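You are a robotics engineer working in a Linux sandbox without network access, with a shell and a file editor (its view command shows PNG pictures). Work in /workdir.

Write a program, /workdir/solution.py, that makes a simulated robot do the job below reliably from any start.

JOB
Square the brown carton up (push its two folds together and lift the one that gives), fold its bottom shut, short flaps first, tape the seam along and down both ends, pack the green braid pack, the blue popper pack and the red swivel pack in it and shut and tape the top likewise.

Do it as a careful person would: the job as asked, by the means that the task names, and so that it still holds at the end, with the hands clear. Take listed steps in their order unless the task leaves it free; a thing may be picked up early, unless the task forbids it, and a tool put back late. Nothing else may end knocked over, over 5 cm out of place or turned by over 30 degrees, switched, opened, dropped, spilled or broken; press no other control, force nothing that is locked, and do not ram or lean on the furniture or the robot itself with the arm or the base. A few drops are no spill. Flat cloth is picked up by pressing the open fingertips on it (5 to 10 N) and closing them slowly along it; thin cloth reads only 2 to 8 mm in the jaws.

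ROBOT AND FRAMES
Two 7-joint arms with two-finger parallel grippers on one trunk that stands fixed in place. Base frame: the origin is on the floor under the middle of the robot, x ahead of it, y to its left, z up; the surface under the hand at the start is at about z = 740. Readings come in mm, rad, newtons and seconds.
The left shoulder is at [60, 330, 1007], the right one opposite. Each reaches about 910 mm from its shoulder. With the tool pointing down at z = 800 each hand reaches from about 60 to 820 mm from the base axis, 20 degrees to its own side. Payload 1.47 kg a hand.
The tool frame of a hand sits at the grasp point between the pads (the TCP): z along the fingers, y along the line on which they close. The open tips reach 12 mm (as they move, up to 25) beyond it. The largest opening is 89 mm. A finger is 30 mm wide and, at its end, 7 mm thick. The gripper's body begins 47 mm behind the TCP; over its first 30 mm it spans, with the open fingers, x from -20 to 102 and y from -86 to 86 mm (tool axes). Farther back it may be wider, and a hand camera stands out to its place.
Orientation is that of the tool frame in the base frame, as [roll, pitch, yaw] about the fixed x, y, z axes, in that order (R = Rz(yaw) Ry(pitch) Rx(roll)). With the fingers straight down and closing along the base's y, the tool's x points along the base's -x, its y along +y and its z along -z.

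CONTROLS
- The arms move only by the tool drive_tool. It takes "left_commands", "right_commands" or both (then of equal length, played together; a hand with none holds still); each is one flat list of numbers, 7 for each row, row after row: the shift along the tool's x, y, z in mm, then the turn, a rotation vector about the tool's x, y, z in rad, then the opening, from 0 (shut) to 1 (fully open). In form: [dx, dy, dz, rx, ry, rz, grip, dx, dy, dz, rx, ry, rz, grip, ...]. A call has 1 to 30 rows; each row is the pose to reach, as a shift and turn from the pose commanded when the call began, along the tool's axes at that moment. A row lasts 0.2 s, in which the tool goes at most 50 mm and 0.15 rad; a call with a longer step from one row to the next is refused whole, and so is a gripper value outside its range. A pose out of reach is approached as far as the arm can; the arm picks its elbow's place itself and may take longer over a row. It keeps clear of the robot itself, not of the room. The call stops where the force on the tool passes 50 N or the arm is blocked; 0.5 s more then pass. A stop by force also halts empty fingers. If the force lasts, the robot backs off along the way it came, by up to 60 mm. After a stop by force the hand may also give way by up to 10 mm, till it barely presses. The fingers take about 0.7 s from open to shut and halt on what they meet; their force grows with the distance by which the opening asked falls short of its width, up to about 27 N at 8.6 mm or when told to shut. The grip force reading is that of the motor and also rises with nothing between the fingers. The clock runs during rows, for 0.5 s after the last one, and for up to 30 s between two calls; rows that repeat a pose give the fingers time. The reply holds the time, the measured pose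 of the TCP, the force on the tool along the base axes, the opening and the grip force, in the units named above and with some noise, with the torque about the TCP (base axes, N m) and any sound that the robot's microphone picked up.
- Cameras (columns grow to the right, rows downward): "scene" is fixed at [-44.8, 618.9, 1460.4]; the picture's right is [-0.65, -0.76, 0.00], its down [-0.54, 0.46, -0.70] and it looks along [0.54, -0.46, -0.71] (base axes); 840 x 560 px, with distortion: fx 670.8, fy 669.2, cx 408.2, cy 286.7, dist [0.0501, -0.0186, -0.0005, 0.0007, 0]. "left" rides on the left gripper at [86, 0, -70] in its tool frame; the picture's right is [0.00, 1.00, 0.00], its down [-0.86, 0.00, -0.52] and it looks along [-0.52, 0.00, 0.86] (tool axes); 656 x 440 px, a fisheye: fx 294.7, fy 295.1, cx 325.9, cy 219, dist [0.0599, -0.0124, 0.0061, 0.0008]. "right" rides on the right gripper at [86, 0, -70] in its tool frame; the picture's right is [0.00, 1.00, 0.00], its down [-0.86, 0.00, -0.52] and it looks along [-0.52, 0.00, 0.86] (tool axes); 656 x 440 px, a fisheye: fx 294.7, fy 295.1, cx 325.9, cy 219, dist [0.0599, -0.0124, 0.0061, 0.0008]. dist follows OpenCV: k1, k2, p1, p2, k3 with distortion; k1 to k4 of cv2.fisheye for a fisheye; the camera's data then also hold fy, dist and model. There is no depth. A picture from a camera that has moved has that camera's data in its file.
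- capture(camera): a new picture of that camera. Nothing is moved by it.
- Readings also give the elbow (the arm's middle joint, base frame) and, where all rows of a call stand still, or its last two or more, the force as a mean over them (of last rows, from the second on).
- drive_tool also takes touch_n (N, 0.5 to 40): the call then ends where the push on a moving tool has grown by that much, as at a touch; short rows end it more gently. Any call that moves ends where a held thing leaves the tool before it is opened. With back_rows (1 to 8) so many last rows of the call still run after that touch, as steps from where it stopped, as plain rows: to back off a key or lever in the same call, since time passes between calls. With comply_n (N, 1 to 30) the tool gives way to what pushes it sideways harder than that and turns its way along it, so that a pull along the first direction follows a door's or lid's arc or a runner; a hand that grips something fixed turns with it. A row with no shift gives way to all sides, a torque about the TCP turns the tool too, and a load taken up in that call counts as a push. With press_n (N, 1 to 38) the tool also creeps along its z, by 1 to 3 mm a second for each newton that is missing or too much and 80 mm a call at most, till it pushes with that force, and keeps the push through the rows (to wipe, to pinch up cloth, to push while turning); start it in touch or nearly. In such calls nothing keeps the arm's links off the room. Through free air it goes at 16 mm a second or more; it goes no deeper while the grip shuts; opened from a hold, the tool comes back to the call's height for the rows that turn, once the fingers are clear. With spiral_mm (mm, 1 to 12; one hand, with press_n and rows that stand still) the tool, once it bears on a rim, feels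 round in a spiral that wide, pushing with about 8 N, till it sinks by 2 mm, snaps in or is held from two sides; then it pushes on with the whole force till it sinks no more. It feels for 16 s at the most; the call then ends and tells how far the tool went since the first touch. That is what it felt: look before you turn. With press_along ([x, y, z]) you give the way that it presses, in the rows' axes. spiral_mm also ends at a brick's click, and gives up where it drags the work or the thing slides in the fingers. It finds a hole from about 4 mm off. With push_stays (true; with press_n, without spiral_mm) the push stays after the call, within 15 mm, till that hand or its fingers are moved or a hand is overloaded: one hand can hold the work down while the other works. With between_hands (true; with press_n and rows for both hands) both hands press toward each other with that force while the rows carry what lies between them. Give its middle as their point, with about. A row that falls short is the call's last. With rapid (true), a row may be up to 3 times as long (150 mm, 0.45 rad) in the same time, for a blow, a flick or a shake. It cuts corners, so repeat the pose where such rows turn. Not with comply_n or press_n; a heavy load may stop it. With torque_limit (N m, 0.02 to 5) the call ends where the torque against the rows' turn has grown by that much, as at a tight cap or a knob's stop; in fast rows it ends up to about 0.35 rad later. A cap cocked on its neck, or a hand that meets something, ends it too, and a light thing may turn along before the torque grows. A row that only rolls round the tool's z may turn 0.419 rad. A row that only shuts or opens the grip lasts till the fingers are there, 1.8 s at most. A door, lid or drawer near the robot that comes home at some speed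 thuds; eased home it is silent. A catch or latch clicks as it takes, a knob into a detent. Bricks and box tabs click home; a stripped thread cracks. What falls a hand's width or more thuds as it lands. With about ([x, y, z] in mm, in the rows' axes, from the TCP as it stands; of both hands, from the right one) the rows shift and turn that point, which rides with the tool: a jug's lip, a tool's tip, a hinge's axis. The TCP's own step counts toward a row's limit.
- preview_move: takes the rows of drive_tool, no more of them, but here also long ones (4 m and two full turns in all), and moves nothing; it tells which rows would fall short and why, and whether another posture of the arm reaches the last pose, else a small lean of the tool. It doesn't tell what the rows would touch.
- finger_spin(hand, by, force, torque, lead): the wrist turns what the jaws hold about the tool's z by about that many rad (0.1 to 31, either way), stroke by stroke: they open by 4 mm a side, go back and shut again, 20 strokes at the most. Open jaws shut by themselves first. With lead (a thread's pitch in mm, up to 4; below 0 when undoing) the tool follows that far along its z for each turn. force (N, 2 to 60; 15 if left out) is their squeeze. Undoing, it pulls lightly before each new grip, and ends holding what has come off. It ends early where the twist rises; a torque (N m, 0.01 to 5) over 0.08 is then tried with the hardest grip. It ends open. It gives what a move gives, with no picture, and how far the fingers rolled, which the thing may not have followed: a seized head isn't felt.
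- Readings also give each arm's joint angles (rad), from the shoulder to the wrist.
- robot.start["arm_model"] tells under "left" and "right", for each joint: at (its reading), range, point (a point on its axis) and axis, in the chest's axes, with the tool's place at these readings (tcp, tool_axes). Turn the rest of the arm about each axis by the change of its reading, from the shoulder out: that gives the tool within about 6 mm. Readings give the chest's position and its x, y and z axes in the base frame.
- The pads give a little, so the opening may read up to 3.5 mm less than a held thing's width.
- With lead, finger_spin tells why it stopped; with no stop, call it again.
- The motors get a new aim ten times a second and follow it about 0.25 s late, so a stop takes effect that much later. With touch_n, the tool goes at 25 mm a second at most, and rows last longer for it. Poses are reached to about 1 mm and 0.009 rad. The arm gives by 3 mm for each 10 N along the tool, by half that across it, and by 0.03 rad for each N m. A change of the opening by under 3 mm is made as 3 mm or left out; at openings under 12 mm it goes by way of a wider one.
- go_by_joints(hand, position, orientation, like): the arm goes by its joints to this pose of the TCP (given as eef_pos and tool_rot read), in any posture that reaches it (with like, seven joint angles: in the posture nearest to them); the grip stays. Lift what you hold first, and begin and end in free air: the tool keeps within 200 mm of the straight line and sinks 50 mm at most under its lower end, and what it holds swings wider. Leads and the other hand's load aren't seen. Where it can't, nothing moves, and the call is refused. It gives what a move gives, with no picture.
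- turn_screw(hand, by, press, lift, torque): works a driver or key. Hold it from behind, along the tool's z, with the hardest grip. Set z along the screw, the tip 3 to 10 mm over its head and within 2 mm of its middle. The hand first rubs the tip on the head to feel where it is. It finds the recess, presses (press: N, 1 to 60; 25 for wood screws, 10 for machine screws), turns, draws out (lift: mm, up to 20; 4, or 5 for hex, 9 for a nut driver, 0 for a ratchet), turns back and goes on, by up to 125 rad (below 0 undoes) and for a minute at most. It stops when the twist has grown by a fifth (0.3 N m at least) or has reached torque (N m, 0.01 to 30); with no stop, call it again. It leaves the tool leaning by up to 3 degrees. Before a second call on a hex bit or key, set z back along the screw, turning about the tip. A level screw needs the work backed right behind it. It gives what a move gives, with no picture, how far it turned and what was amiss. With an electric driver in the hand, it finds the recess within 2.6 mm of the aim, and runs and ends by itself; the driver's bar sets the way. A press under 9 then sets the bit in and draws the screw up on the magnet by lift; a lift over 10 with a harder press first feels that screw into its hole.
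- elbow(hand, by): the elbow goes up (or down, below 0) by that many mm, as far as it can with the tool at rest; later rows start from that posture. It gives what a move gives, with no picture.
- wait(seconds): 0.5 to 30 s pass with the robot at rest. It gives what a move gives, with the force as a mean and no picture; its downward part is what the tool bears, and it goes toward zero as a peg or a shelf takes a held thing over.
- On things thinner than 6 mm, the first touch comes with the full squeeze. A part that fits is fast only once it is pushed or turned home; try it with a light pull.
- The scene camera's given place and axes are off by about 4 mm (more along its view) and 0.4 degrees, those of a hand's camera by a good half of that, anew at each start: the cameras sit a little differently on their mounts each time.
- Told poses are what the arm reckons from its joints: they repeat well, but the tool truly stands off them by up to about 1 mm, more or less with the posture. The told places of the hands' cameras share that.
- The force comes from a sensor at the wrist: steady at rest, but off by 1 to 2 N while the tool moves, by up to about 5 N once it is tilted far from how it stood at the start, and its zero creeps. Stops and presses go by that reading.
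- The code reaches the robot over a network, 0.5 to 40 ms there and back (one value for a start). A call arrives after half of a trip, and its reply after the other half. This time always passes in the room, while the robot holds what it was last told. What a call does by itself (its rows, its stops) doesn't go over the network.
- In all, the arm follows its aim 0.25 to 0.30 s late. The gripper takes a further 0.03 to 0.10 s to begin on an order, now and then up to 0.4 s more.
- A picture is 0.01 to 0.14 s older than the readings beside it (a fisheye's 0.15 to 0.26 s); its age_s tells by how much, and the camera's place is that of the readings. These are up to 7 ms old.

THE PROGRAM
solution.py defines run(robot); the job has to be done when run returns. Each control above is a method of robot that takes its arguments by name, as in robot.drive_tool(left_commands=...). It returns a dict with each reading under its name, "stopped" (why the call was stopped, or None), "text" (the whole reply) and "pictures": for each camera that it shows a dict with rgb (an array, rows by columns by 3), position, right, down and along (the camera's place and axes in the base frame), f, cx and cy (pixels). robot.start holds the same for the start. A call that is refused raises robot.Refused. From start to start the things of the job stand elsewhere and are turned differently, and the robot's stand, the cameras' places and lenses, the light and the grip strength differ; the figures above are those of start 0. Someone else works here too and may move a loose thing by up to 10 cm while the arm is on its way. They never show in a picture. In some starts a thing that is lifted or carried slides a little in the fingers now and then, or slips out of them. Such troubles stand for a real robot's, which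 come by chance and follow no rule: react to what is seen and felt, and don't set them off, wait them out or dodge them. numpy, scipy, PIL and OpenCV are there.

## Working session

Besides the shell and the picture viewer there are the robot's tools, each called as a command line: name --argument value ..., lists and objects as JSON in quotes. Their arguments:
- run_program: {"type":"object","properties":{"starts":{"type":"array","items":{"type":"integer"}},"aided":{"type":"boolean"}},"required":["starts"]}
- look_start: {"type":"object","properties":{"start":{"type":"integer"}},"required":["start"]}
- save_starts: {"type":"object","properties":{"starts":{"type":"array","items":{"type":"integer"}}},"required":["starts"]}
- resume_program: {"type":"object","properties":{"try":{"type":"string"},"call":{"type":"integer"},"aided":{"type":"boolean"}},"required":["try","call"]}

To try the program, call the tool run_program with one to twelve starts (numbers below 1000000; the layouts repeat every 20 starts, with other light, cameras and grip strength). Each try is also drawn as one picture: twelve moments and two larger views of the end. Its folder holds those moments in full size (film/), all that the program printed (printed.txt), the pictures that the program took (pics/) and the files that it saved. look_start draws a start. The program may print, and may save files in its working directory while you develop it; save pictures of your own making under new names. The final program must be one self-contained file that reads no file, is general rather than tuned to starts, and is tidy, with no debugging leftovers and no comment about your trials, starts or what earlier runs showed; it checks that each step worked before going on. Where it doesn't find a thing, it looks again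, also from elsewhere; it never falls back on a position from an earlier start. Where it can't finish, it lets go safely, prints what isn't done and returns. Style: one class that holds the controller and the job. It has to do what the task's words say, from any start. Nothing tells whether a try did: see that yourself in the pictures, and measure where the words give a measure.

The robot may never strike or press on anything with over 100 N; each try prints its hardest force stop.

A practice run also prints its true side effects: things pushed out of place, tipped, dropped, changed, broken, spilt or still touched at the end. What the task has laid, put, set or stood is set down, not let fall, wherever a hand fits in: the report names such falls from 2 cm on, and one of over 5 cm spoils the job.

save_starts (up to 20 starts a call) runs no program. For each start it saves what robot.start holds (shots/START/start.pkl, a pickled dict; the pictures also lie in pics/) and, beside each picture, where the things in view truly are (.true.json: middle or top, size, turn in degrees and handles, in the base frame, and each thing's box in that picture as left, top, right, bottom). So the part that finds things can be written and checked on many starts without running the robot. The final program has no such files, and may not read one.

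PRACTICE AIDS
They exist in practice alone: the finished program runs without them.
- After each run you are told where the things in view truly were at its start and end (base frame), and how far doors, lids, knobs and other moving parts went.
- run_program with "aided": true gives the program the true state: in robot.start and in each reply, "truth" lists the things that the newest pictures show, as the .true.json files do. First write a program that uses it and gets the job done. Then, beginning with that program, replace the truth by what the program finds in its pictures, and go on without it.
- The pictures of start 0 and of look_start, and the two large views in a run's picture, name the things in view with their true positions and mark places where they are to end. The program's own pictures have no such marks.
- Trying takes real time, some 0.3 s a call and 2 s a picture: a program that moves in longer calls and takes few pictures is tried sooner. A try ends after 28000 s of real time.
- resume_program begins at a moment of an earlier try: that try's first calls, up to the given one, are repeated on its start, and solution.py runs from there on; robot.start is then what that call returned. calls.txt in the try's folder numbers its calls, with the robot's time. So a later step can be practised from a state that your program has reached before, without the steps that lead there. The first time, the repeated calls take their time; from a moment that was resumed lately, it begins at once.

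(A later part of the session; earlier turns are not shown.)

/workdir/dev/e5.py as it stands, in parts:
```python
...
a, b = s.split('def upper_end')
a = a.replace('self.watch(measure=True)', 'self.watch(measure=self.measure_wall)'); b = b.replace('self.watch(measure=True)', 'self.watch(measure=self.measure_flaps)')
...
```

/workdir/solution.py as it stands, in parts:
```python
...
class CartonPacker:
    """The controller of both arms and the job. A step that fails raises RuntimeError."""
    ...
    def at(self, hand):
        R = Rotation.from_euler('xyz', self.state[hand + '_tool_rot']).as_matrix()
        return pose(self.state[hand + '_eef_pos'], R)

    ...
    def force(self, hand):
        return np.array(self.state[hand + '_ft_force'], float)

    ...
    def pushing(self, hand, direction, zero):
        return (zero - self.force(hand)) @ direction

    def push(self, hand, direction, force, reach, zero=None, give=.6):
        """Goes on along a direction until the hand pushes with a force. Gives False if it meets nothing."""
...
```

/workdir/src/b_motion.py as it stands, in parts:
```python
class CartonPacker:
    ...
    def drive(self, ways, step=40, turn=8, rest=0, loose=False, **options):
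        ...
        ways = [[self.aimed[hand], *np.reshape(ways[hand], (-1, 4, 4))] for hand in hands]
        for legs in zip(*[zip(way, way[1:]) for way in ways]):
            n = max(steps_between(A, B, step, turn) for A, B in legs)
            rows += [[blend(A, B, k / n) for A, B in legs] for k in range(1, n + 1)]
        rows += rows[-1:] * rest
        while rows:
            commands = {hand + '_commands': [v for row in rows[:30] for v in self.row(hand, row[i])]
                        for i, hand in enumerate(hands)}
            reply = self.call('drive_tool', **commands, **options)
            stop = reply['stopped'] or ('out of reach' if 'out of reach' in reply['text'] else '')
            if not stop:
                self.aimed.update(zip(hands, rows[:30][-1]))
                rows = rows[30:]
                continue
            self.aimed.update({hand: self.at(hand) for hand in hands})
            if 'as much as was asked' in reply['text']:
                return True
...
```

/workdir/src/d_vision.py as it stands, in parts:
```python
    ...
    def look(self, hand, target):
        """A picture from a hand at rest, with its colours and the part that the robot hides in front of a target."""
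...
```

View /workdir/tmp/ends056a.png

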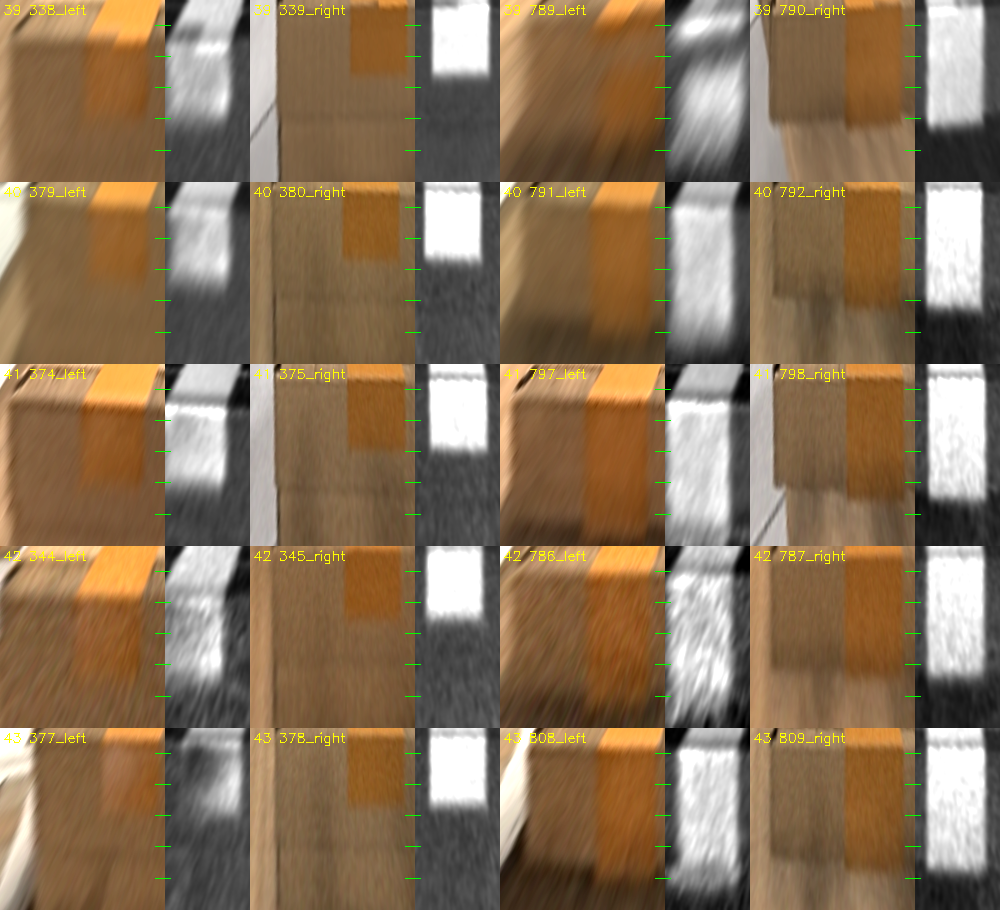

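View /workdir/tmp/ends056b.png

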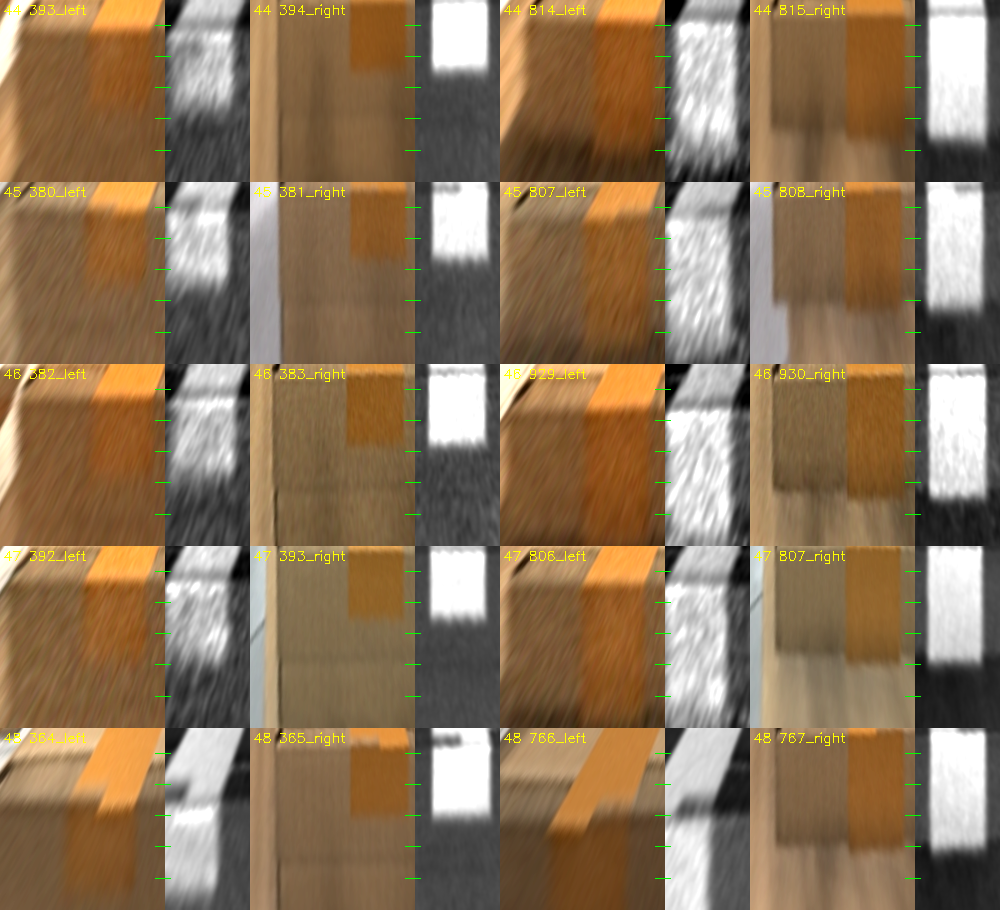

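View /workdir/runs/056_start46/film.png

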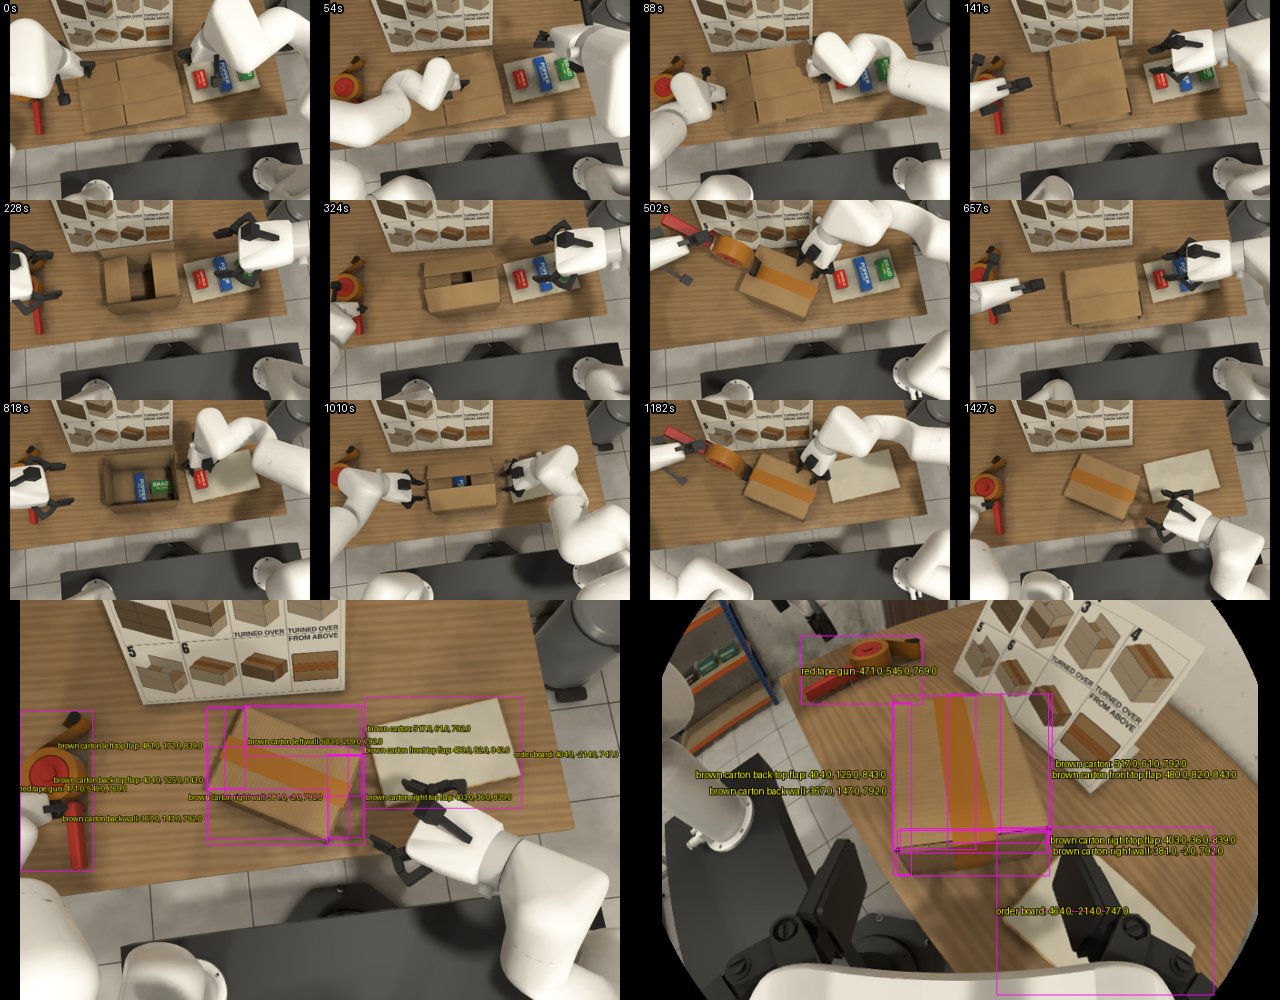

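```bash
cd /workdir; cat src/mk.py; cat src/z_dev.py; cat dev/sm; cat dev/ed.py
```

```text
#!/usr/bin/env python3
"""mk.py aided|dev|final [last=K] [from=RUN:K]"""
import sys, glob, base64, pickle, os, py_compile
mode = sys.argv[1]; opt = dict(a.split('=') for a in sys.argv[2:])
parts = sorted(glob.glob('/workdir/src/[a-g]_*.py'))
s = ''.join(open(p).read() for p in parts)
if mode == 'final':
    s += open('/workdir/src/y_final.py').read()
else:
    res = None
    if 'from' in opt:
        r, k = opt['from'].split(':'); r, _, st = r.partition('s'); d = glob.glob(f'/workdir/runs/{int(r):03d}_start{st or "*"}')[0]
        b = open(f'{d}/s{int(k):02d}.state', 'rb').read(); b = pickle.dumps(dict(pickle.loads(b), k=int(opt['k']))) if 'k' in opt else b; res = base64.b64encode(b).decode()
        print('resume', os.path.basename(d), 'call', pickle.loads(b)['n'])
    if 'pic' in opt:
        r, k = opt['pic'].split(':'); r, _, st = r.partition('s'); d = glob.glob(f'/workdir/runs/{int(r):03d}_start{st or "*"}')[0]
        p = pickle.load(open(glob.glob(f'{d}/p{int(k):03d}_*.pkl')[0], 'rb')); me = dict(p['me'], k=int(opt.get('k', 0)))
        me['n'] = int(opt.get('call', p['n'])); del me['aimed']; res = base64.b64encode(pickle.dumps(me)).decode(); print('resume', os.path.basename(d), 'call', me['n'])
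    white = {}
    if res:
        sys.path.insert(0, '/workdir/dev'); import vis
        try: white = {h: w.tolist() for h, w in vis.white_of(d).items()}
        except IndexError: pass
    s += open('/workdir/src/z_dev.py').read() + f"\nFAILS = {opt.get('fails', 4)}\nLAST = {opt.get('last', 99)}\nRESUME = {res!r}\nAGAIN = {opt.get('again', 0)}\nWHITE = {white}\n"
if 'exp' in opt: s += open(opt['exp']).read()
open('/workdir/solution.py', 'w').write(s); py_compile.compile('/workdir/solution.py', doraise=True)


import pickle, time, traceback, base64
LOG = open('log.txt', 'w')
def log(*a): print(*a, file=LOG, flush=True)
KEEP = 'grip load back spot box board roll wall flaps gun gun_grasp gun_home flipped packs size lifted taken_from aimed arm_model chest mount white'.split()
NAMES = {'green': 'green braid pack', 'blue': 'blue popper pack', 'red': 'red swivel pack'}

class Dev(CartonPacker):
    def __init__(self, robot):
        self.saved = pickle.loads(base64.b64decode(RESUME)) if RESUME else None
        if self.saved: robot.start['arm_model'] = self.saved['arm_model']; robot.start.setdefault('chest position', self.saved['chest'])
        super().__init__(robot)
        self.n = 0; self.nfail = 0; self.truth = {}; self.fresh = {}; self.npic = 0; self.step = ''
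        if self.saved: self.__dict__.update(self.saved); self.white = self.white or {h: np.array(w) for h, w in WHITE.items()}
        for t in robot.start.get('truth') or []: self.truth[t['name']] = t
        if AGAIN > 1 and self.gun_home is None: self.gun_home = self.gun

    def who(self):
        st = [f for f in traceback.extract_stack()[:-2] if f.name not in ('call', 'drive', 'nudge', 'run', '<lambda>', '<module>', 'work', 'move', 'who', 'persist', 'logged', 'press', '<listcomp>', '_run_code')]
        return '/'.join(f'{f.name[:12]}' for f in st[-2:]) + f':{st[-1].lineno}'

    def call(self, control, **a):
        t0 = time.time()
        try: r = super().call(control, **a)
        except self.robot.Refused as e:
            log('   REFUSED', control, str(e)[:150]); raise
        self.n += 1
        for t in r.get('truth') or []: self.truth[t['name']] = self.fresh[t['name']] = t
        if control != 'capture' and (control != 'go_by_joints' or r['stopped']):
            L = self.state
            extra = ' | '.join(l for l in r['text'].split('\n') if not l.startswith(('left_', 'right_', 'chest', 'time', 'left joints', 'right joints', 'stops so far')))
            extra = __import__("re").sub("hardest press of base, trunk or arm so far: (\\d+) N", r"h\1", extra)
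            extra = extra.replace("the force on the tool changed by as much as was asked; the commanded pose now lies on the row's line, as far along as the tool got", 'touch')
            hands = [h for h in HANDS if h + '_commands' in a or a.get('hand') == h or control == 'wait' or (L[h + '_ft_force'][2] > 5)]
            log(f'{self.n} {L["time"]:.0f}s', control[:2], self.who(), *['%s%s f%s o%.0f' % (h[0].upper(), np.round(L[h + '_eef_pos']).astype(int).tolist(), np.round(L[h + '_ft_force'], 1).tolist(), L[h + '_opening']) for h in hands], self.angles(), extra[:170])
        return r

    def angles(self):
        t = self.truth
        if 'brown carton' not in t: return ''
        g = lambda n: '%.0f' % abs(t['brown carton ' + n]['now']) if 'brown carton ' + n in t else '?'
        c = t['brown carton']; e = 'top' if self.roll == 0 else 'bottom'
        s = 'w%s %s %s %d/%d' % (g('left wall'), ','.join(g(f'{s} {e} flap') for s in ('right', 'left', 'back', 'front')), np.array(c['centre']).astype(int).tolist(), c['yaw'] + 90, c['tilt'])
        if s == getattr(self, 'lasts', ''): return ''
        self.lasts = s
        return '<' + s + '>'

    def travel(self, hand, way, obstacles=NOTHING):
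        super().travel(hand, way, obstacles)
        c = self.follow(hand, self.joints(hand)[None], way, np.vstack([self.arm_balls(OTHER[hand]), obstacles]))[0][0]
        if c > 2: log('   COST %.1f' % c, hand, np.degrees(self.joints(hand)).round().astype(int).tolist())

    def route(self, hand, target, around, attempt):
        t0 = time.process_time(); r = super().route(hand, target, around, attempt)
        log('   route' if r else '   NOROUTE', hand, attempt, len(r), np.degrees(self.joints(hand)).round().astype(int).tolist(), np.degrees(target).round().astype(int).tolist(), '%.1fs' % (time.process_time() - t0))
        return r

    def swing(self, hand, route):
        ok = super().swing(hand, route)
        if not ok: log('   SWINGFAIL', hand, np.degrees(self.joints(hand)).round().astype(int).tolist())
        return ok

    def in_reach(self, hand, way):
        rows = [v for T in way for v in self.row(hand, T)]
        t = self.robot.preview_move(**{hand + '_commands': rows})['text']; self.n += 1
        if 'fall short' in t and 'joint 7' not in t: log('   preview', t[:120])
        return 'fall short' not in t

    def picture(self, hand):
        r = self.call('capture', camera=hand); p = r['pictures'][hand]
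        self.npic += 1
        d = dict(p); d['rgb'] = cv2.imencode('.png', p['rgb'])[1]
        tag = [f.name for f in traceback.extract_stack() if f.name.startswith(('find_', 'check_', 'watch', 'survey'))]
        pickle.dump(dict(pic=d, hand=hand, n=self.n, truth=r.get('truth'), state={k: v for k, v in self.state.items() if k not in ('pictures', 'truth', 'text')}, step=self.step, who=[f.name for f in traceback.extract_stack()][-6:], me={k: getattr(self, k) for k in KEEP}), open(f'p{self.npic:03d}_{hand}_{tag[0] if tag else ""}.pkl', 'wb'))
        return p

    def work(self):
        for k, (name, step) in enumerate(self.steps()):
            if self.saved and k < self.saved['k']: continue
            if k > LAST: break
            self.step = name
            pickle.dump(dict({a: getattr(self, a) for a in KEEP}, k=k, n=self.n, truth=self.truth), open(f's{k:02d}.state', 'wb'))
            log('==', k, name, 'call', self.n)
            if AGAIN and self.saved and k == self.saved['k']:
                def step(real=step):
                    if not self.attempt: raise RuntimeError('resumed')
                    real()
            if self.persist(lambda: self.logged(step)):
                self.let_go(); print('GAVE UP', name); return
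        else: print('done')

    def logged(self, step, *a):
        try: return step(*a)
        except (RuntimeError, self.robot.Refused) as e:
            log('FAILED', self.step, e); print('FAILED', self.step, 'call', self.n, str(e)[:90]); self.nfail += 1
            if self.nfail > FAILS: raise SystemExit
            raise

    def survey(self): self.logged(super().survey)

    def let_go(self): self.logged(super().let_go)

    def look(self, hand, target):
        if getattr(self, 'looked', 0) != self.n: self.fresh = {}
        v = super().look(hand, target); self.looked = self.n
        return v

    def calibrate(self, views):
        super().calibrate(views)
        log('   mount', *[np.append(m[:3, 3], np.degrees(Rotation.from_matrix(m[:3, :3]).as_rotvec())).round(2).tolist() for m in self.mount.values()])

    def off(self, name, T, TT):
        if TT is None: return ''
        e = inv(TT) @ T; a = wrap(heading(e), 180); bad = norm(e[:3, 3]) > 5 or abs(a) > 2.5
        return ('VISBAD ' if bad else '') + 'err %.1f %.1f %.1f %.1f' % (*e[:3, 3], a)

    def true_pose(self, name, z):
        t = self.fresh.get(name)
        return t and flat_pose(*t['centre'][:2], t['yaw'], t['centre'][2] - z)

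    def true_box(self):
        t = self.fresh; wall = self.wall
        for n in ('left wall', 'right wall'):
            if 'brown carton ' + n in t: wall = t['brown carton ' + n]['now']
        c = t.get('brown carton') or t.get('brown carton inside')
        if not c: return None
        yaw = wrap(c['yaw'] + 90, 180); R = rot(Z, yaw) @ rot(Y, self.roll)
        F = np.array(c['centre']) if 'brown carton' in t else c['top'] - R @ [-86.7, 0, -44.3]
        return flat_pose(*(F + R @ [-1.7 - 85 * sin(wall), -85 * cos(wall), 0])[:2], yaw)

    def seek(self, views, name, guesses, reach, turn):
        try: k, T = super().seek(views, name, guesses, reach, turn)
        except RuntimeError as e: log('   not found', name); raise
        c = name.split()[0]
        TT = self.true_pose(NAMES[c], PACKS[c][2] / 2) if c in NAMES else self.true_pose('red tape gun', 0) if c == 'tape' else self.true_pose('order board', 7) if c == 'board' else self.true_box()
        log('   seek', name, k, T[:3, 3].round().astype(int).tolist(), '%.0f sup %.3f' % (heading(T), self.support(views, guesses[k][0], T)), self.off(name, T, TT))
        return k, T

    def log_box(self, what, views):
        e = self.upper_end()
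        log('  ', what, self.box[:2, 3].round().astype(int).tolist(), '%.1f' % heading(self.box), 'w%.0f' % self.wall, self.flaps[e].astype(int).tolist() if e else '', 'sup %.3f' % self.support(views, carton_shape(self.roll, self.wall, self.flaps), self.box), self.off('box', self.box, self.true_box()), self.angles())

    def seek_box(self, hands):
        old = self.box; views = super().seek_box(hands)
        if moved(old, self.box) > 10: log('   MOVED box', (inv(old) @ self.box)[:2, 3].round(), round(heading(self.box) - heading(old)))
        if not any(f.name == 'watch' for f in traceback.extract_stack()): self.log_box('box', views)
        return views

    def watch(self, *a, **k):
        views = super().watch(*a, **k); self.log_box('watch', views); return views

    def find_things(self, views):
        for t in self.truth.values(): self.fresh.setdefault(t['name'], t)
        super().find_things(views); log('   spot', self.spot.round(), 'back', np.round(self.back))

    def find_again(self, views):
        super().find_again(views); log('   sizes', self.size)

    def in_carton(self, colour):
        r = super().in_carton(colour); t = self.fresh.get(NAMES[colour])
        log('   in carton', colour, r, t and (place(inv(self.box), t['centre']).round().tolist(), round(wrap(t['yaw'] - heading(self.box), 180)), t.get('tilt'))); return r

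    def tape_contrast(self, view, y, z=0):
        c = super().tape_contrast(view, y, z); self.cs = getattr(self, 'cs', []) + [round(float(c), 2)]; return c

    def is_tacked(self):
        self.cs = []; r = super().is_tacked(); log('   tape', self.cs, r); return r

    def is_taped(self):
        self.cs = []; r = super().is_taped(); log('   tape', self.cs, r); return r

    def find_gun(self):
        d = super().find_gun()
        if d > 8: log('   MOVED gun %.0f' % d); print('moved gun %.0f' % d)
        return d

    def find_pack(self, colour):
        d = super().find_pack(colour); log('   room %.0f' % self.room_beside(colour, self.packs), 'carton %.0f' % self.carton_gap(carried(self.on_pack(colour), GRIPPER_BALLS)[None])[0])
        if d > 8: log('   MOVED', colour, round(d)); print('moved', colour, round(d))
        return d

    def check_gun(self):
        super().check_gun(); G = self.at('left') @ inv(self.gun_grasp); D = GUN_GRASP @ inv(self.gun_grasp); s = ''
        g = self.fresh.get('red tape gun')
        if g and g.get('handles'):
            c, h = place(inv(G), g['centre']), place(inv(G), g['handles'][0]); a = np.degrees(np.arctan2(h[2] - c[2], c[0] - h[0]))
            s = 'err %s pitch %.1f roller z %.1f' % (c.round(1).tolist(), a, c[2] - 142 * sin(a))
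        log('   gun in hand', D[:3, 3].round(1).tolist(), '%.1f' % np.degrees(np.arcsin(-D[2, 0])), s)

    def entry(self, colour):
        t = self.fresh.get(NAMES[colour])
        if t and self.load['right'] is not None and self.looked == self.n and getattr(self, 'said', 0) != self.n:
            self.said = self.n; log('   pack in hand', place(self.in_hand(colour) @ inv(self.at('right')), t['centre']).round(1).tolist(), 'tilt', t.get('tilt'))
        return super().entry(colour)


def run(robot):
    try: Dev(robot).work()
    except SystemExit: print('STOPPED')
#!/bin/bash
# sm RUN [pattern]: the notable lines of each try
for d in /workdir/runs/$(printf %03d $1)_*; do echo "#### $(basename $d)"; grep -E "${2:-FAILED|VISBAD|MOVED|COST|NOROUTE|SWINGFAIL|not found|tape \[}" $d/log.txt | cut -c1-${3:-190}; grep -A12 Traceback $d/printed.txt | tail -n 4; done
import os
os.chdir('/workdir/src')
def sub(f, a, b, n=1):
    s = open(f).read(); assert a in s, (f, a); open(f, 'w').write(s.replace(a, b) if n == 0 else s.replace(a, b, n))
def between(f, a, b, new):
    s = open(f).read(); i = s.index(a); j = s.index(b, i) if b else len(s); open(f, 'w').write(s[:i] + new + s[j:])
```

```bash
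cd /workdir; python3 - <<'EOF'
import cv2, numpy as np, glob, os
def tile(p, crop=None, size=(400,268)):
    im = cv2.imread(p)
    if crop: im = im[crop[1]:crop[3], crop[0]:crop[2]]
    im = cv2.resize(im, size, interpolation=cv2.INTER_CUBIC)
    cv2.putText(im, p.split('/')[1][4:]+' '+os.path.basename(p)[:-4], (3,14), 0, .45, (0,255,255), 1)
    return im
d='runs/056_start39/pics/'
r1=[tile(d+'789_left.png',(190,170,370,290)), tile(d+'771_left.png'), tile(d+'779_left.png')]
d='runs/056_start46/pics/'
ps=[p for p in sorted(glob.glob(d+'*.png')) if int(os.path.basename(p)[:3])>735]
print([os.path.basename(p)[:-4] for p in ps])
sel=ps[:12]
rows=[np.hstack(r1)]+[np.hstack([tile(p) for p in sel[k:k+3]]) for k in (0,3,6)]
cv2.imwrite('tmp/look.png', np.vstack(rows))
EOF
sed -n '715,800p' runs/056_start46/calls.txt | awk '{printf "%s %s %s | ", $1,$2,$4}' | sed 's/drive_tool/d/g; s/go_by_joints/J/g; s/preview_move/p/g'
```

```text
['747_right', '756_right', '765_left', '793_left', '805_right', '808_right', '815_left', '823_left', '831_left', '833_left', '841_left', '845_left', '847_left', '858_right', '861_right', '865_left', '868_left', '873_left', '875_left', '882_left', '886_left', '888_left', '904_left', '908_left', '910_left', '918_left', '929_left', '930_right', '934_left', '936_left', '943_left']
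715 1176.6 d | 716 1178.7 d | 717 1182.3 d | 718 1184.1 d | 719 1185.3 d | 720 1186.6 d | 721 1187.6 d | 722 1188.5 d | 723 1189.9 d | 724 1191.5 d | 725 1195.2 d | 726 1195.3 p | 727 1197.0 J | 728 1198.6 J | 729 1200.3 J | 730 1201.7 J | 731 1201.7 p | 732 1202.5 d | 733 1202.9 capture | 734 1205.0 d | 735 1206.5 wait | 736 1207.9 d | 737 1209.5 d | 738 1212.2 d | 739 1213.2 d | 740 1213.2 p | 741 1215.0 J | 742 1216.6 J | 743 1216.6 p | 744 1217.9 d | 745 1218.3 capture | 746 1218.4 p | 747 1219.4 d | 748 1219.8 capture | 749 1220.6 d | 750 1220.7 p | 751 1222.5 J | 752 1223.2 J | 753 1223.3 p | 754 1224.5 d | 755 1225.0 capture | 756 1225.1 p | 757 1226.8 J | 758 1228.4 J | 759 1229.9 J | 760 1231.5 J | 761 1231.5 p | 762 1232.3 d | 763 1232.7 capture | 764 1244.0 d | 765 1244.1 p | 766 1245.8 J | 767 1247.1 J | 768 1247.1 p | 769 1247.9 d | 770 1248.3 capture | 771 1250.6 d | 772 1251.0 capture | 773 1253.3 d | 774 1255.0 d | 775 1256.4 d | 776 1262.9 d | 777 1264.9 d | 778 1266.2 d | 779 1268.6 d | 780 1269.0 capture | 781 1271.1 d | 782 1271.3 p | 783 1272.5 d | 784 1272.9 capture | 785 1275.9 d | 786 1276.3 capture | 787 1278.4 d | 788 1280.2 d | 789 1281.5 d | 790 1284.6 d | 791 1286.1 wait | 792 1288.1 d | 793 1289.4 d | 794 1290.1 d | 795 1290.2 p | 796 1291.1 d | 797 1291.6 capture | 798 1291.7 p | 799 1292.8 d | 800 1293.2 capture | 
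```

View /workdir/tmp/look.png

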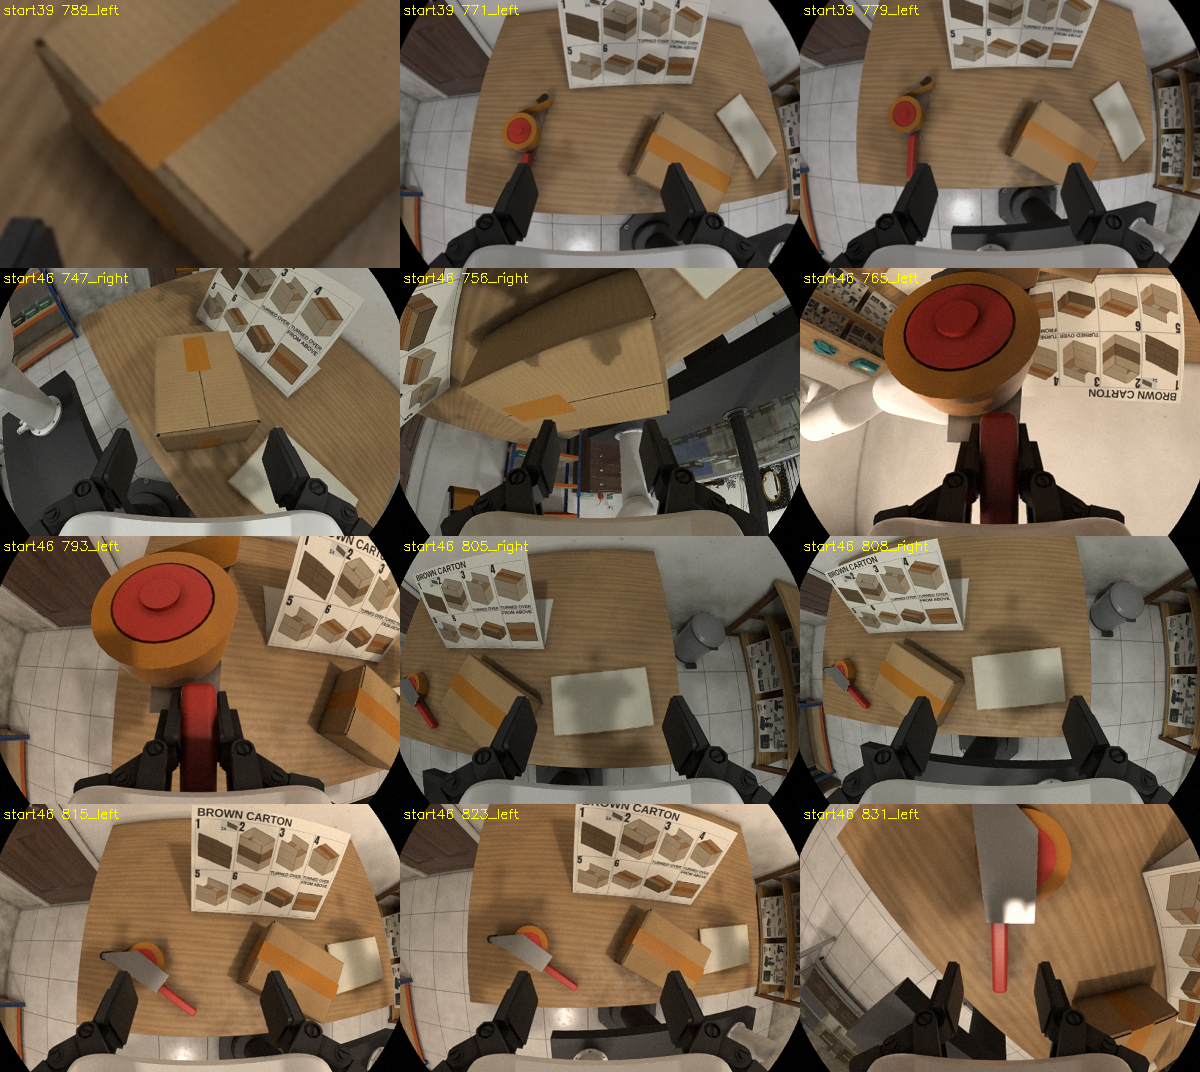

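```bash
cd /workdir; cp -r src src_bak56; cp solution.py tmp/solution_056.py; cat > tmp/exp56.py <<'EOF'


def run(robot):
    s = dict(robot.start)
    robot.start.setdefault('arm_model', None); robot.start.setdefault('chest position', [0, 0, 1007])
    me = CartonPacker(robot)
    me.grip = {'left': 0, 'right': .65}
    seam = np.array([.5, .866, 0])
    zero, p0 = me.force('left'), me.at('left')[:3, 3]
    call = me.call
    def logged(control, **a):
        r = call(control, **a)
        print(control, 'aim %.1f' % ((p0 - me.aimed['left'][:3, 3]) @ seam), 'in %.1f' % ((p0 - me.at('left')[:3, 3]) @ seam), 'push %.1f' % me.pushing('left', -seam, zero), me.force('left').round(1), me.force('right').round(1), me.at('right')[:3, 3].round(1), r['stopped'])
        return r
    me.call = logged
    print(zero)
    print(me.push('left', -seam, 5.5, 30, zero, give=1.6))
EOF
cd src; ./mk.py final exp=/workdir/tmp/exp56.py; grep -n "push(" /workdir/src/[a-g]_*.py
```

```text
/workdir/src/b_motion.py:87:    def push(self, hand, direction, force, reach, zero=None, give=.6):
/workdir/src/b_motion.py:192:        if not self.push('left', -Z, 9, 25):
/workdir/src/b_motion.py:205:        if not self.push(hand, -Z, 4, 30):
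/workdir/src/e_job.py:85:        if not self.push('left', -Z, 7, 25):
/workdir/src/f_tape.py:164:        if not self.push('left', -Z, 7, 25):
/workdir/src/f_tape.py:186:        if not self.push('left', seam, 5.5, 35, give=1.6):
/workdir/src/f_tape.py:199:            if not self.push('left', -seam, 5.5, 30, zero, give=1.6):
/workdir/src/f_tape.py:303:        if not self.push('right', -Z, 2.5, 20):
```

resume_program --try "056_start39" --call 666 --aided true

```text
start 39: the program ran to its end; ended at 1168 s after 2 calls; force stops 0; side effects: parcel front top is still touched; tape gun is still touched; picture: runs/057_start39/film.png
truly, at the start (base frame, mm): green braid pack middle [626.0, -134.0, 769.0], turned -58.0 degrees; brown carton inside top [438.0, 270.0, 828.0], turned -77.0 degrees; blue popper pack middle [549.0, -181.0, 770.0], turned -58.0 degrees; red swivel pack middle [473.0, -229.0, 767.0], turned -58.0 degrees; brown carton left top flap middle [561.0, 335.0, 749.0], turned to 0.0 degrees (shut 90.0, open 0.0); brown carton front top flap middle [573.0, 302.0, 742.0], turned to 0.0 degrees (shut 90.0, open 0.0); brown carton left wall middle [474.0, 315.0, 749.0], turned to 2.0 degrees (shut 90.0, open 0.0); brown carton right bottom flap middle [441.0, 60.0, 745.0], turned to -0.0 degrees (shut 90.0, open 0.0); order board middle [549.0, -181.0, 747.0], turned -58.0 degrees; brown carton back bottom flap middle [429.0, 94.0, 752.0], turned to 0.0 degrees (shut 90.0, open 0.0); brown carton right wall middle [528.0, 80.0, 745.0], turned to 2.0 degrees (shut 90.0, open 0.0); brown carton left bottom flap middle [386.0, 294.0, 749.0], turned to 0.0 degrees (shut 90.0, open 0.0); brown carton back top flap middle [612.0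, 136.0, 752.0], turned to 0.0 degrees (shut 90.0, open 0.0); carton leaflet middle [819.0, 251.0, 873.0], turned -86.0 degrees; brown carton front bottom flap middle [390.0, 259.0, 742.0], turned to 0.0 degrees (shut 90.0, open 0.0); brown carton back wall middle [520.0, 115.0, 752.0], turned to 178.0 degrees (shut 90.0, open 0.0)
truly, at the end (base frame, mm): brown carton middle [527.0, 91.0, 792.0], turned -120.0 degrees; green braid pack middle [417.0, 70.0, 762.0], turned 60.0 degrees; brown carton inside top [452.0, 134.0, 748.0], turned -120.0 degrees; blue popper pack middle [450.0, 145.0, 759.0], turned -28.0 degrees; red swivel pack middle [491.0, 200.0, 760.0], turned -120.0 degrees; brown carton right top flap middle [412.0, 66.0, 839.0], turned to 90.0 degrees (shut 90.0, open 0.0); brown carton front top flap middle [489.0, 113.0, 843.0], turned to 90.3 degrees (shut 90.0, open 0.0); red tape gun middle [561.0, 339.0, 943.0], turned -118.0 degrees; brown carton right wall middle [390.0, 28.0, 792.0], turned to 89.3 degrees (shut 90.0, open 0.0); brown carton back top flap middle [413.0, 154.0, 843.0], turned to 90.3 degrees (shut 90.0, open 0.0); brown carton front bottom flap middle [489.0, 113.0, 742.0], turned to 90.0 degrees (shut 90.0, open 0.0); brown carton left top flap middle [491.0, 202.0, 839.0], turned to 90.0 degrees (shut 90.0, open 0.0); brown carton back bottom flap middle [413.0, 154.0, 742.0], turned to 90.0 degrees (shut 90.0, open 0.0); brown carton back wall middle [375.0, 176.0, 792.0], turned to 90.7 degrees (shut 90.0, open 0.0); brown carton left bottom flap middle [491.0, 202.0, 745.0], turned to 89.7 degrees (shut 90.0, open 0.0); brown carton left wall middle [512.0, 239.0, 792.0], turned to 89.3 degrees (shut 90.0, open 0.0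)
truly, parts that move: brown carton left top flap turns from 90 (shut) to 0 (open) degrees: 0 at the start, 0 to 123 on the way, 90 at the end; brown carton front top flap turns from 90 (shut) to 0 (open) degrees: 0 at the start, -1.4 to 90.3 on the way, 90.3 at the end; brown carton left wall turns from 90 (shut) to 0 (open) degrees: 2 at the start, 2 to 134.9 on the way, 89.3 at the end; brown carton right bottom flap turns from 90 (shut) to 0 (open) degrees: -0 at the start, -0 to 122.4 on the way, 89.7 at the end; brown carton back bottom flap turns from 90 (shut) to 0 (open) degrees: 0 at the start, 0 to 90.3 on the way, 90 at the end; brown carton right wall turns from 90 (shut) to 0 (open) degrees: 2 at the start, 2 to 134.9 on the way, 89.3 at the end; brown carton left bottom flap turns from 90 (shut) to 0 (open) degrees: 0 at the start, 0 to 122.2 on the way, 89.7 at the end; brown carton back top flap turns from 90 (shut) to 0 (open) degrees: 0 at the start, -2.5 to 90.3 on the way, 90.3 at the end
[-0.3  0.2 -4.7]
drive_tool aim 0.0 in 5.6 push 0.4 [ 0.   0.5 -5. ] [-2.7 -2.8 20.4] [475.5  40.8 870.2] stopped in row 5 (left hand): the force on the tool changed by as much as was asked; the commanded pose now lies on the row's line, as far along as the tool got
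drive_tool aim 5.6 in 8.4 push 5.8 [ 2.7  5.2 -3.5] [-2.5 -2.8 19.8] [475.6  40.8 870.2] None
True
```

```bash
cd /workdir; cat > tmp/exp57.py <<'EOF'


def run(robot):
    robot.start.setdefault('arm_model', None); robot.start.setdefault('chest position', [0, 0, 1007])
    me = CartonPacker(robot)
    me.grip = {'left': 0, 'right': .65}
    seam = np.array([.5, .866, 0])
    zero, p0 = np.array([-.3, .2, -4.7]), me.at('left')[:3, 3]
    print('now', p0.round(1), 'push %.1f' % me.pushing('left', -seam, zero), me.force('left'))
    call = me.call
    def logged(control, **a):
        r = call(control, **a)
        print('asked %.1f' % ((-seam @ me.aimed['left'][:3, :3]) @ a['left_commands'][-7:-4]), 'in %.1f' % ((p0 - me.at('left')[:3, 3]) @ seam), 'push %.1f' % me.pushing('left', -seam, zero), me.force('left').round(1), (r['stopped'] or '')[:30])
        return r
    me.call = logged
    print(me.push('left', -seam, 5.5, 30, zero, give=1.6))
EOF
cd src; ./mk.py final exp=/workdir/tmp/exp57.py; cd ..; for s in 27 29 31 33; do echo "# $s"; grep -E "lay_strip/push" runs/052_start$s/log.txt | sed -E 's/ R\[.*//; s/ o2[0-9].*//' | awk '{printf "%s %s%s%s %s%s%s; ", $1, $5,$6,$7,$8,$9,$10} END {print ""}' | cut -c1-1500; done
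```

```text
# 27
289 L[336,-40,1078] f[-0.4,-1.2,-3.6]; 290 L[338,-36,1078] f[-2.3,-3.5,-3.7]; 297 L[565,359,1037] f[0.3,-0.3,-3.9]; 298 L[563,358,1037] f[2.9,3.9,-2.5]; 690 L[336,-40,993] f[-0.1,-1.1,-3.7]; 691 L[338,-37,994] f[-1.5,-3.4,-4.8]; 692 L[339,-35,994] f[-2.1,-4.2,-4.6]; 699 L[565,361,954] f[1.0,-0.5,-4.1]; 700 L[563,359,954] f[3.0,4.6,-3.1]; 702 L[564,359,938] f[2.6,3.1,-2.7]; 703 L[564,359,939] f[3.6,4.6,-2.0]; 
# 29
289 L[362,-40,1073] f[0.0,-1.1,-3.9]; 290 L[363,-37,1074] f[-1.8,-4.4,-3.4]; 291 L[364,-35,1073] f[-2.0,-5.0,-3.5]; 298 L[589,354,1036] f[0.4,-0.1,-3.8]; 299 L[588,354,1038] f[3.5,3.8,-2.6]; 694 L[363,-41,990] f[0.0,-1.8,-3.7]; 695 L[365,-37,990] f[-1.4,-4.2,-3.8]; 696 L[366,-35,990] f[-1.8,-5.7,-4.2]; 703 L[588,356,950] f[0.6,-0.5,-3.8]; 704 L[587,354,951] f[4.1,4.4,-1.9]; 
# 31
283 L[408,69,1073] f[-1.3,-0.8,-3.8]; 284 L[410,72,1074] f[-3.0,-3.6,-3.8]; 285 L[411,73,1074] f[-3.3,-4.1,-3.8]; 292 L[628,471,1037] f[-0.7,0.3,-4.4]; 293 L[626,470,1039] f[2.5,5.7,-2.3]; 666 L[410,70,990] f[-0.4,0.2,-4.3]; 667 L[413,72,990] f[-2.1,-2.9,-4.5]; 668 L[414,74,990] f[-2.7,-3.9,-3.7]; 675 L[633,469,951] f[-0.3,0.4,-4.7]; 676 L[632,468,953] f[2.2,4.9,-2.8]; 
# 33
279 L[366,-43,1073] f[-0.2,0.5,-5.0]; 280 L[368,-41,1073] f[-2.0,-2.6,-5.0]; 281 L[369,-40,1074] f[-2.2,-3.5,-5.0]; 288 L[592,354,1034] f[-0.3,1.1,-5.5]; 289 L[591,352,1036] f[2.5,5.7,-3.8]; 694 L[368,-44,990] f[-0.7,-0.8,-5.1]; 695 L[370,-42,990] f[-1.3,-3.3,-5.5]; 696 L[371,-41,990] f[-2.4,-4.0,-4.5]; 703 L[593,354,950] f[0.6,1.1,-6.0]; 704 L[592,353,952] f[3.3,5.5,-4.0]; 
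```

resume_program --try "056_start39" --call 673 --aided true

```text
start 39: the program ran to its end; ended at 1187 s after 12 calls; force stops 0; side effects: parcel front top is still touched; tape gun is still touched; picture: runs/058_start39/film.png
truly, at the start (base frame, mm): green braid pack middle [626.0, -134.0, 769.0], turned -58.0 degrees; brown carton inside top [438.0, 270.0, 828.0], turned -77.0 degrees; blue popper pack middle [549.0, -181.0, 770.0], turned -58.0 degrees; red swivel pack middle [473.0, -229.0, 767.0], turned -58.0 degrees; brown carton left top flap middle [561.0, 335.0, 749.0], turned to 0.0 degrees (shut 90.0, open 0.0); brown carton front top flap middle [573.0, 302.0, 742.0], turned to 0.0 degrees (shut 90.0, open 0.0); brown carton left wall middle [474.0, 315.0, 749.0], turned to 2.0 degrees (shut 90.0, open 0.0); brown carton right bottom flap middle [441.0, 60.0, 745.0], turned to -0.0 degrees (shut 90.0, open 0.0); order board middle [549.0, -181.0, 747.0], turned -58.0 degrees; brown carton back bottom flap middle [429.0, 94.0, 752.0], turned to 0.0 degrees (shut 90.0, open 0.0); brown carton right wall middle [528.0, 80.0, 745.0], turned to 2.0 degrees (shut 90.0, open 0.0); brown carton left bottom flap middle [386.0, 294.0, 749.0], turned to 0.0 degrees (shut 90.0, open 0.0); brown carton back top flap middle [612.0, 136.0, 752.0], turned to 0.0 degrees (shut 90.0, open 0.0); carton leaflet middle [819.0, 251.0, 873.0], turned -86.0 degrees; brown carton front bottom flap middle [390.0, 259.0, 742.0], turned to 0.0 degrees (shut 90.0, open 0.0); brown carton back wall middle [520.0, 115.0, 752.0], turned to 178.0 degrees (shut 90.0, open 0.0)
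truly, at the end (base frame, mm): brown carton middle [527.0, 91.0, 792.0], turned -120.0 degrees; brown carton right top flap middle [411.0, 65.0, 839.0], turned to 90.0 degrees (shut 90.0, open 0.0); brown carton front top flap middle [489.0, 113.0, 843.0], turned to 90.3 degrees (shut 90.0, open 0.0); red tape gun middle [561.0, 339.0, 941.0], turned -118.0 degrees; brown carton right wall middle [390.0, 28.0, 792.0], turned to 89.2 degrees (shut 90.0, open 0.0); brown carton back top flap middle [412.0, 154.0, 843.0], turned to 90.2 degrees (shut 90.0, open 0.0); brown carton left top flap middle [490.0, 202.0, 839.0], turned to 90.0 degrees (shut 90.0, open 0.0); brown carton back wall middle [375.0, 176.0, 792.0], turned to 90.8 degrees (shut 90.0, open 0.0); brown carton left wall middle [511.0, 239.0, 792.0], turned to 89.2 degrees (shut 90.0, open 0.0); order board middle [549.0, -181.0, 747.0], turned -58.0 degrees; carton leaflet middle [819.0, 251.0, 873.0], turned -86.0 degrees
truly, parts that move: brown carton left top flap turns from 90 (shut) to 0 (open) degrees: 0 at the start, 0 to 90 on the way, 90 at the end; brown carton front top flap turns from 90 (shut) to 0 (open) degrees: 0 at the start, 0 to 90.3 on the way, 90.3 at the end; brown carton left wall turns from 90 (shut) to 0 (open) degrees: 2 at the start, 2 to 89.3 on the way, 89.2 at the end; brown carton right bottom flap turns from 90 (shut) to 0 (open) degrees: -0 at the start, -0 to -0 on the way, -0 at the end; brown carton back bottom flap turns from 90 (shut) to 0 (open) degrees: 0 at the start, 0 to 0 on the way, 0 at the end; brown carton right wall turns from 90 (shut) to 0 (open) degrees: 2 at the start, 2 to 89.3 on the way, 89.2 at the end; brown carton left bottom flap turns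 from 90 (shut) to 0 (open) degrees: 0 at the start, 0 to 0 on the way, 0 at the end; brown carton back top flap turns from 90 (shut) to 0 (open) degrees: 0 at the start, 0 to 90.3 on the way, 90.2 at the end
now [584.9 390.1 952.7] push 2.5 [ 1.2  2.2 -5.5]
asked 4.8 in 1.8 push 9.2 [ 4.7  7.9 -2.1] 
asked -5.9 in 0.4 push 2.4 [ 0.9  2.3 -5.7] 
asked 4.9 in 1.4 push 8.9 [ 4.8  7.5 -1.7] 
asked -5.4 in -0.2 push 1.4 [ 0.5  1.3 -5.3] 
asked 6.0 in 1.3 push 8.8 [ 4.4  7.7 -2.1] 
asked -5.4 in 0.0 push 2.7 [ 1.1  2.5 -5.3] 
asked 4.5 in 1.3 push 7.7 [ 3.7  6.8 -2.7] 
asked -3.5 in 0.5 push 3.3 [ 1.2  3.1 -5.6] 
asked 3.6 in 1.3 push 7.7 [ 3.7  6.8 -3.1] 
asked -3.5 in 0.7 push 3.1 [ 1.2  2.9 -5.9] 
asked 3.9 in 1.5 push 8.1 [ 3.8  7.2 -2.7] 
asked -4.2 in 0.2 push 2.3 [ 0.6  2.3 -5.9] 
False
```

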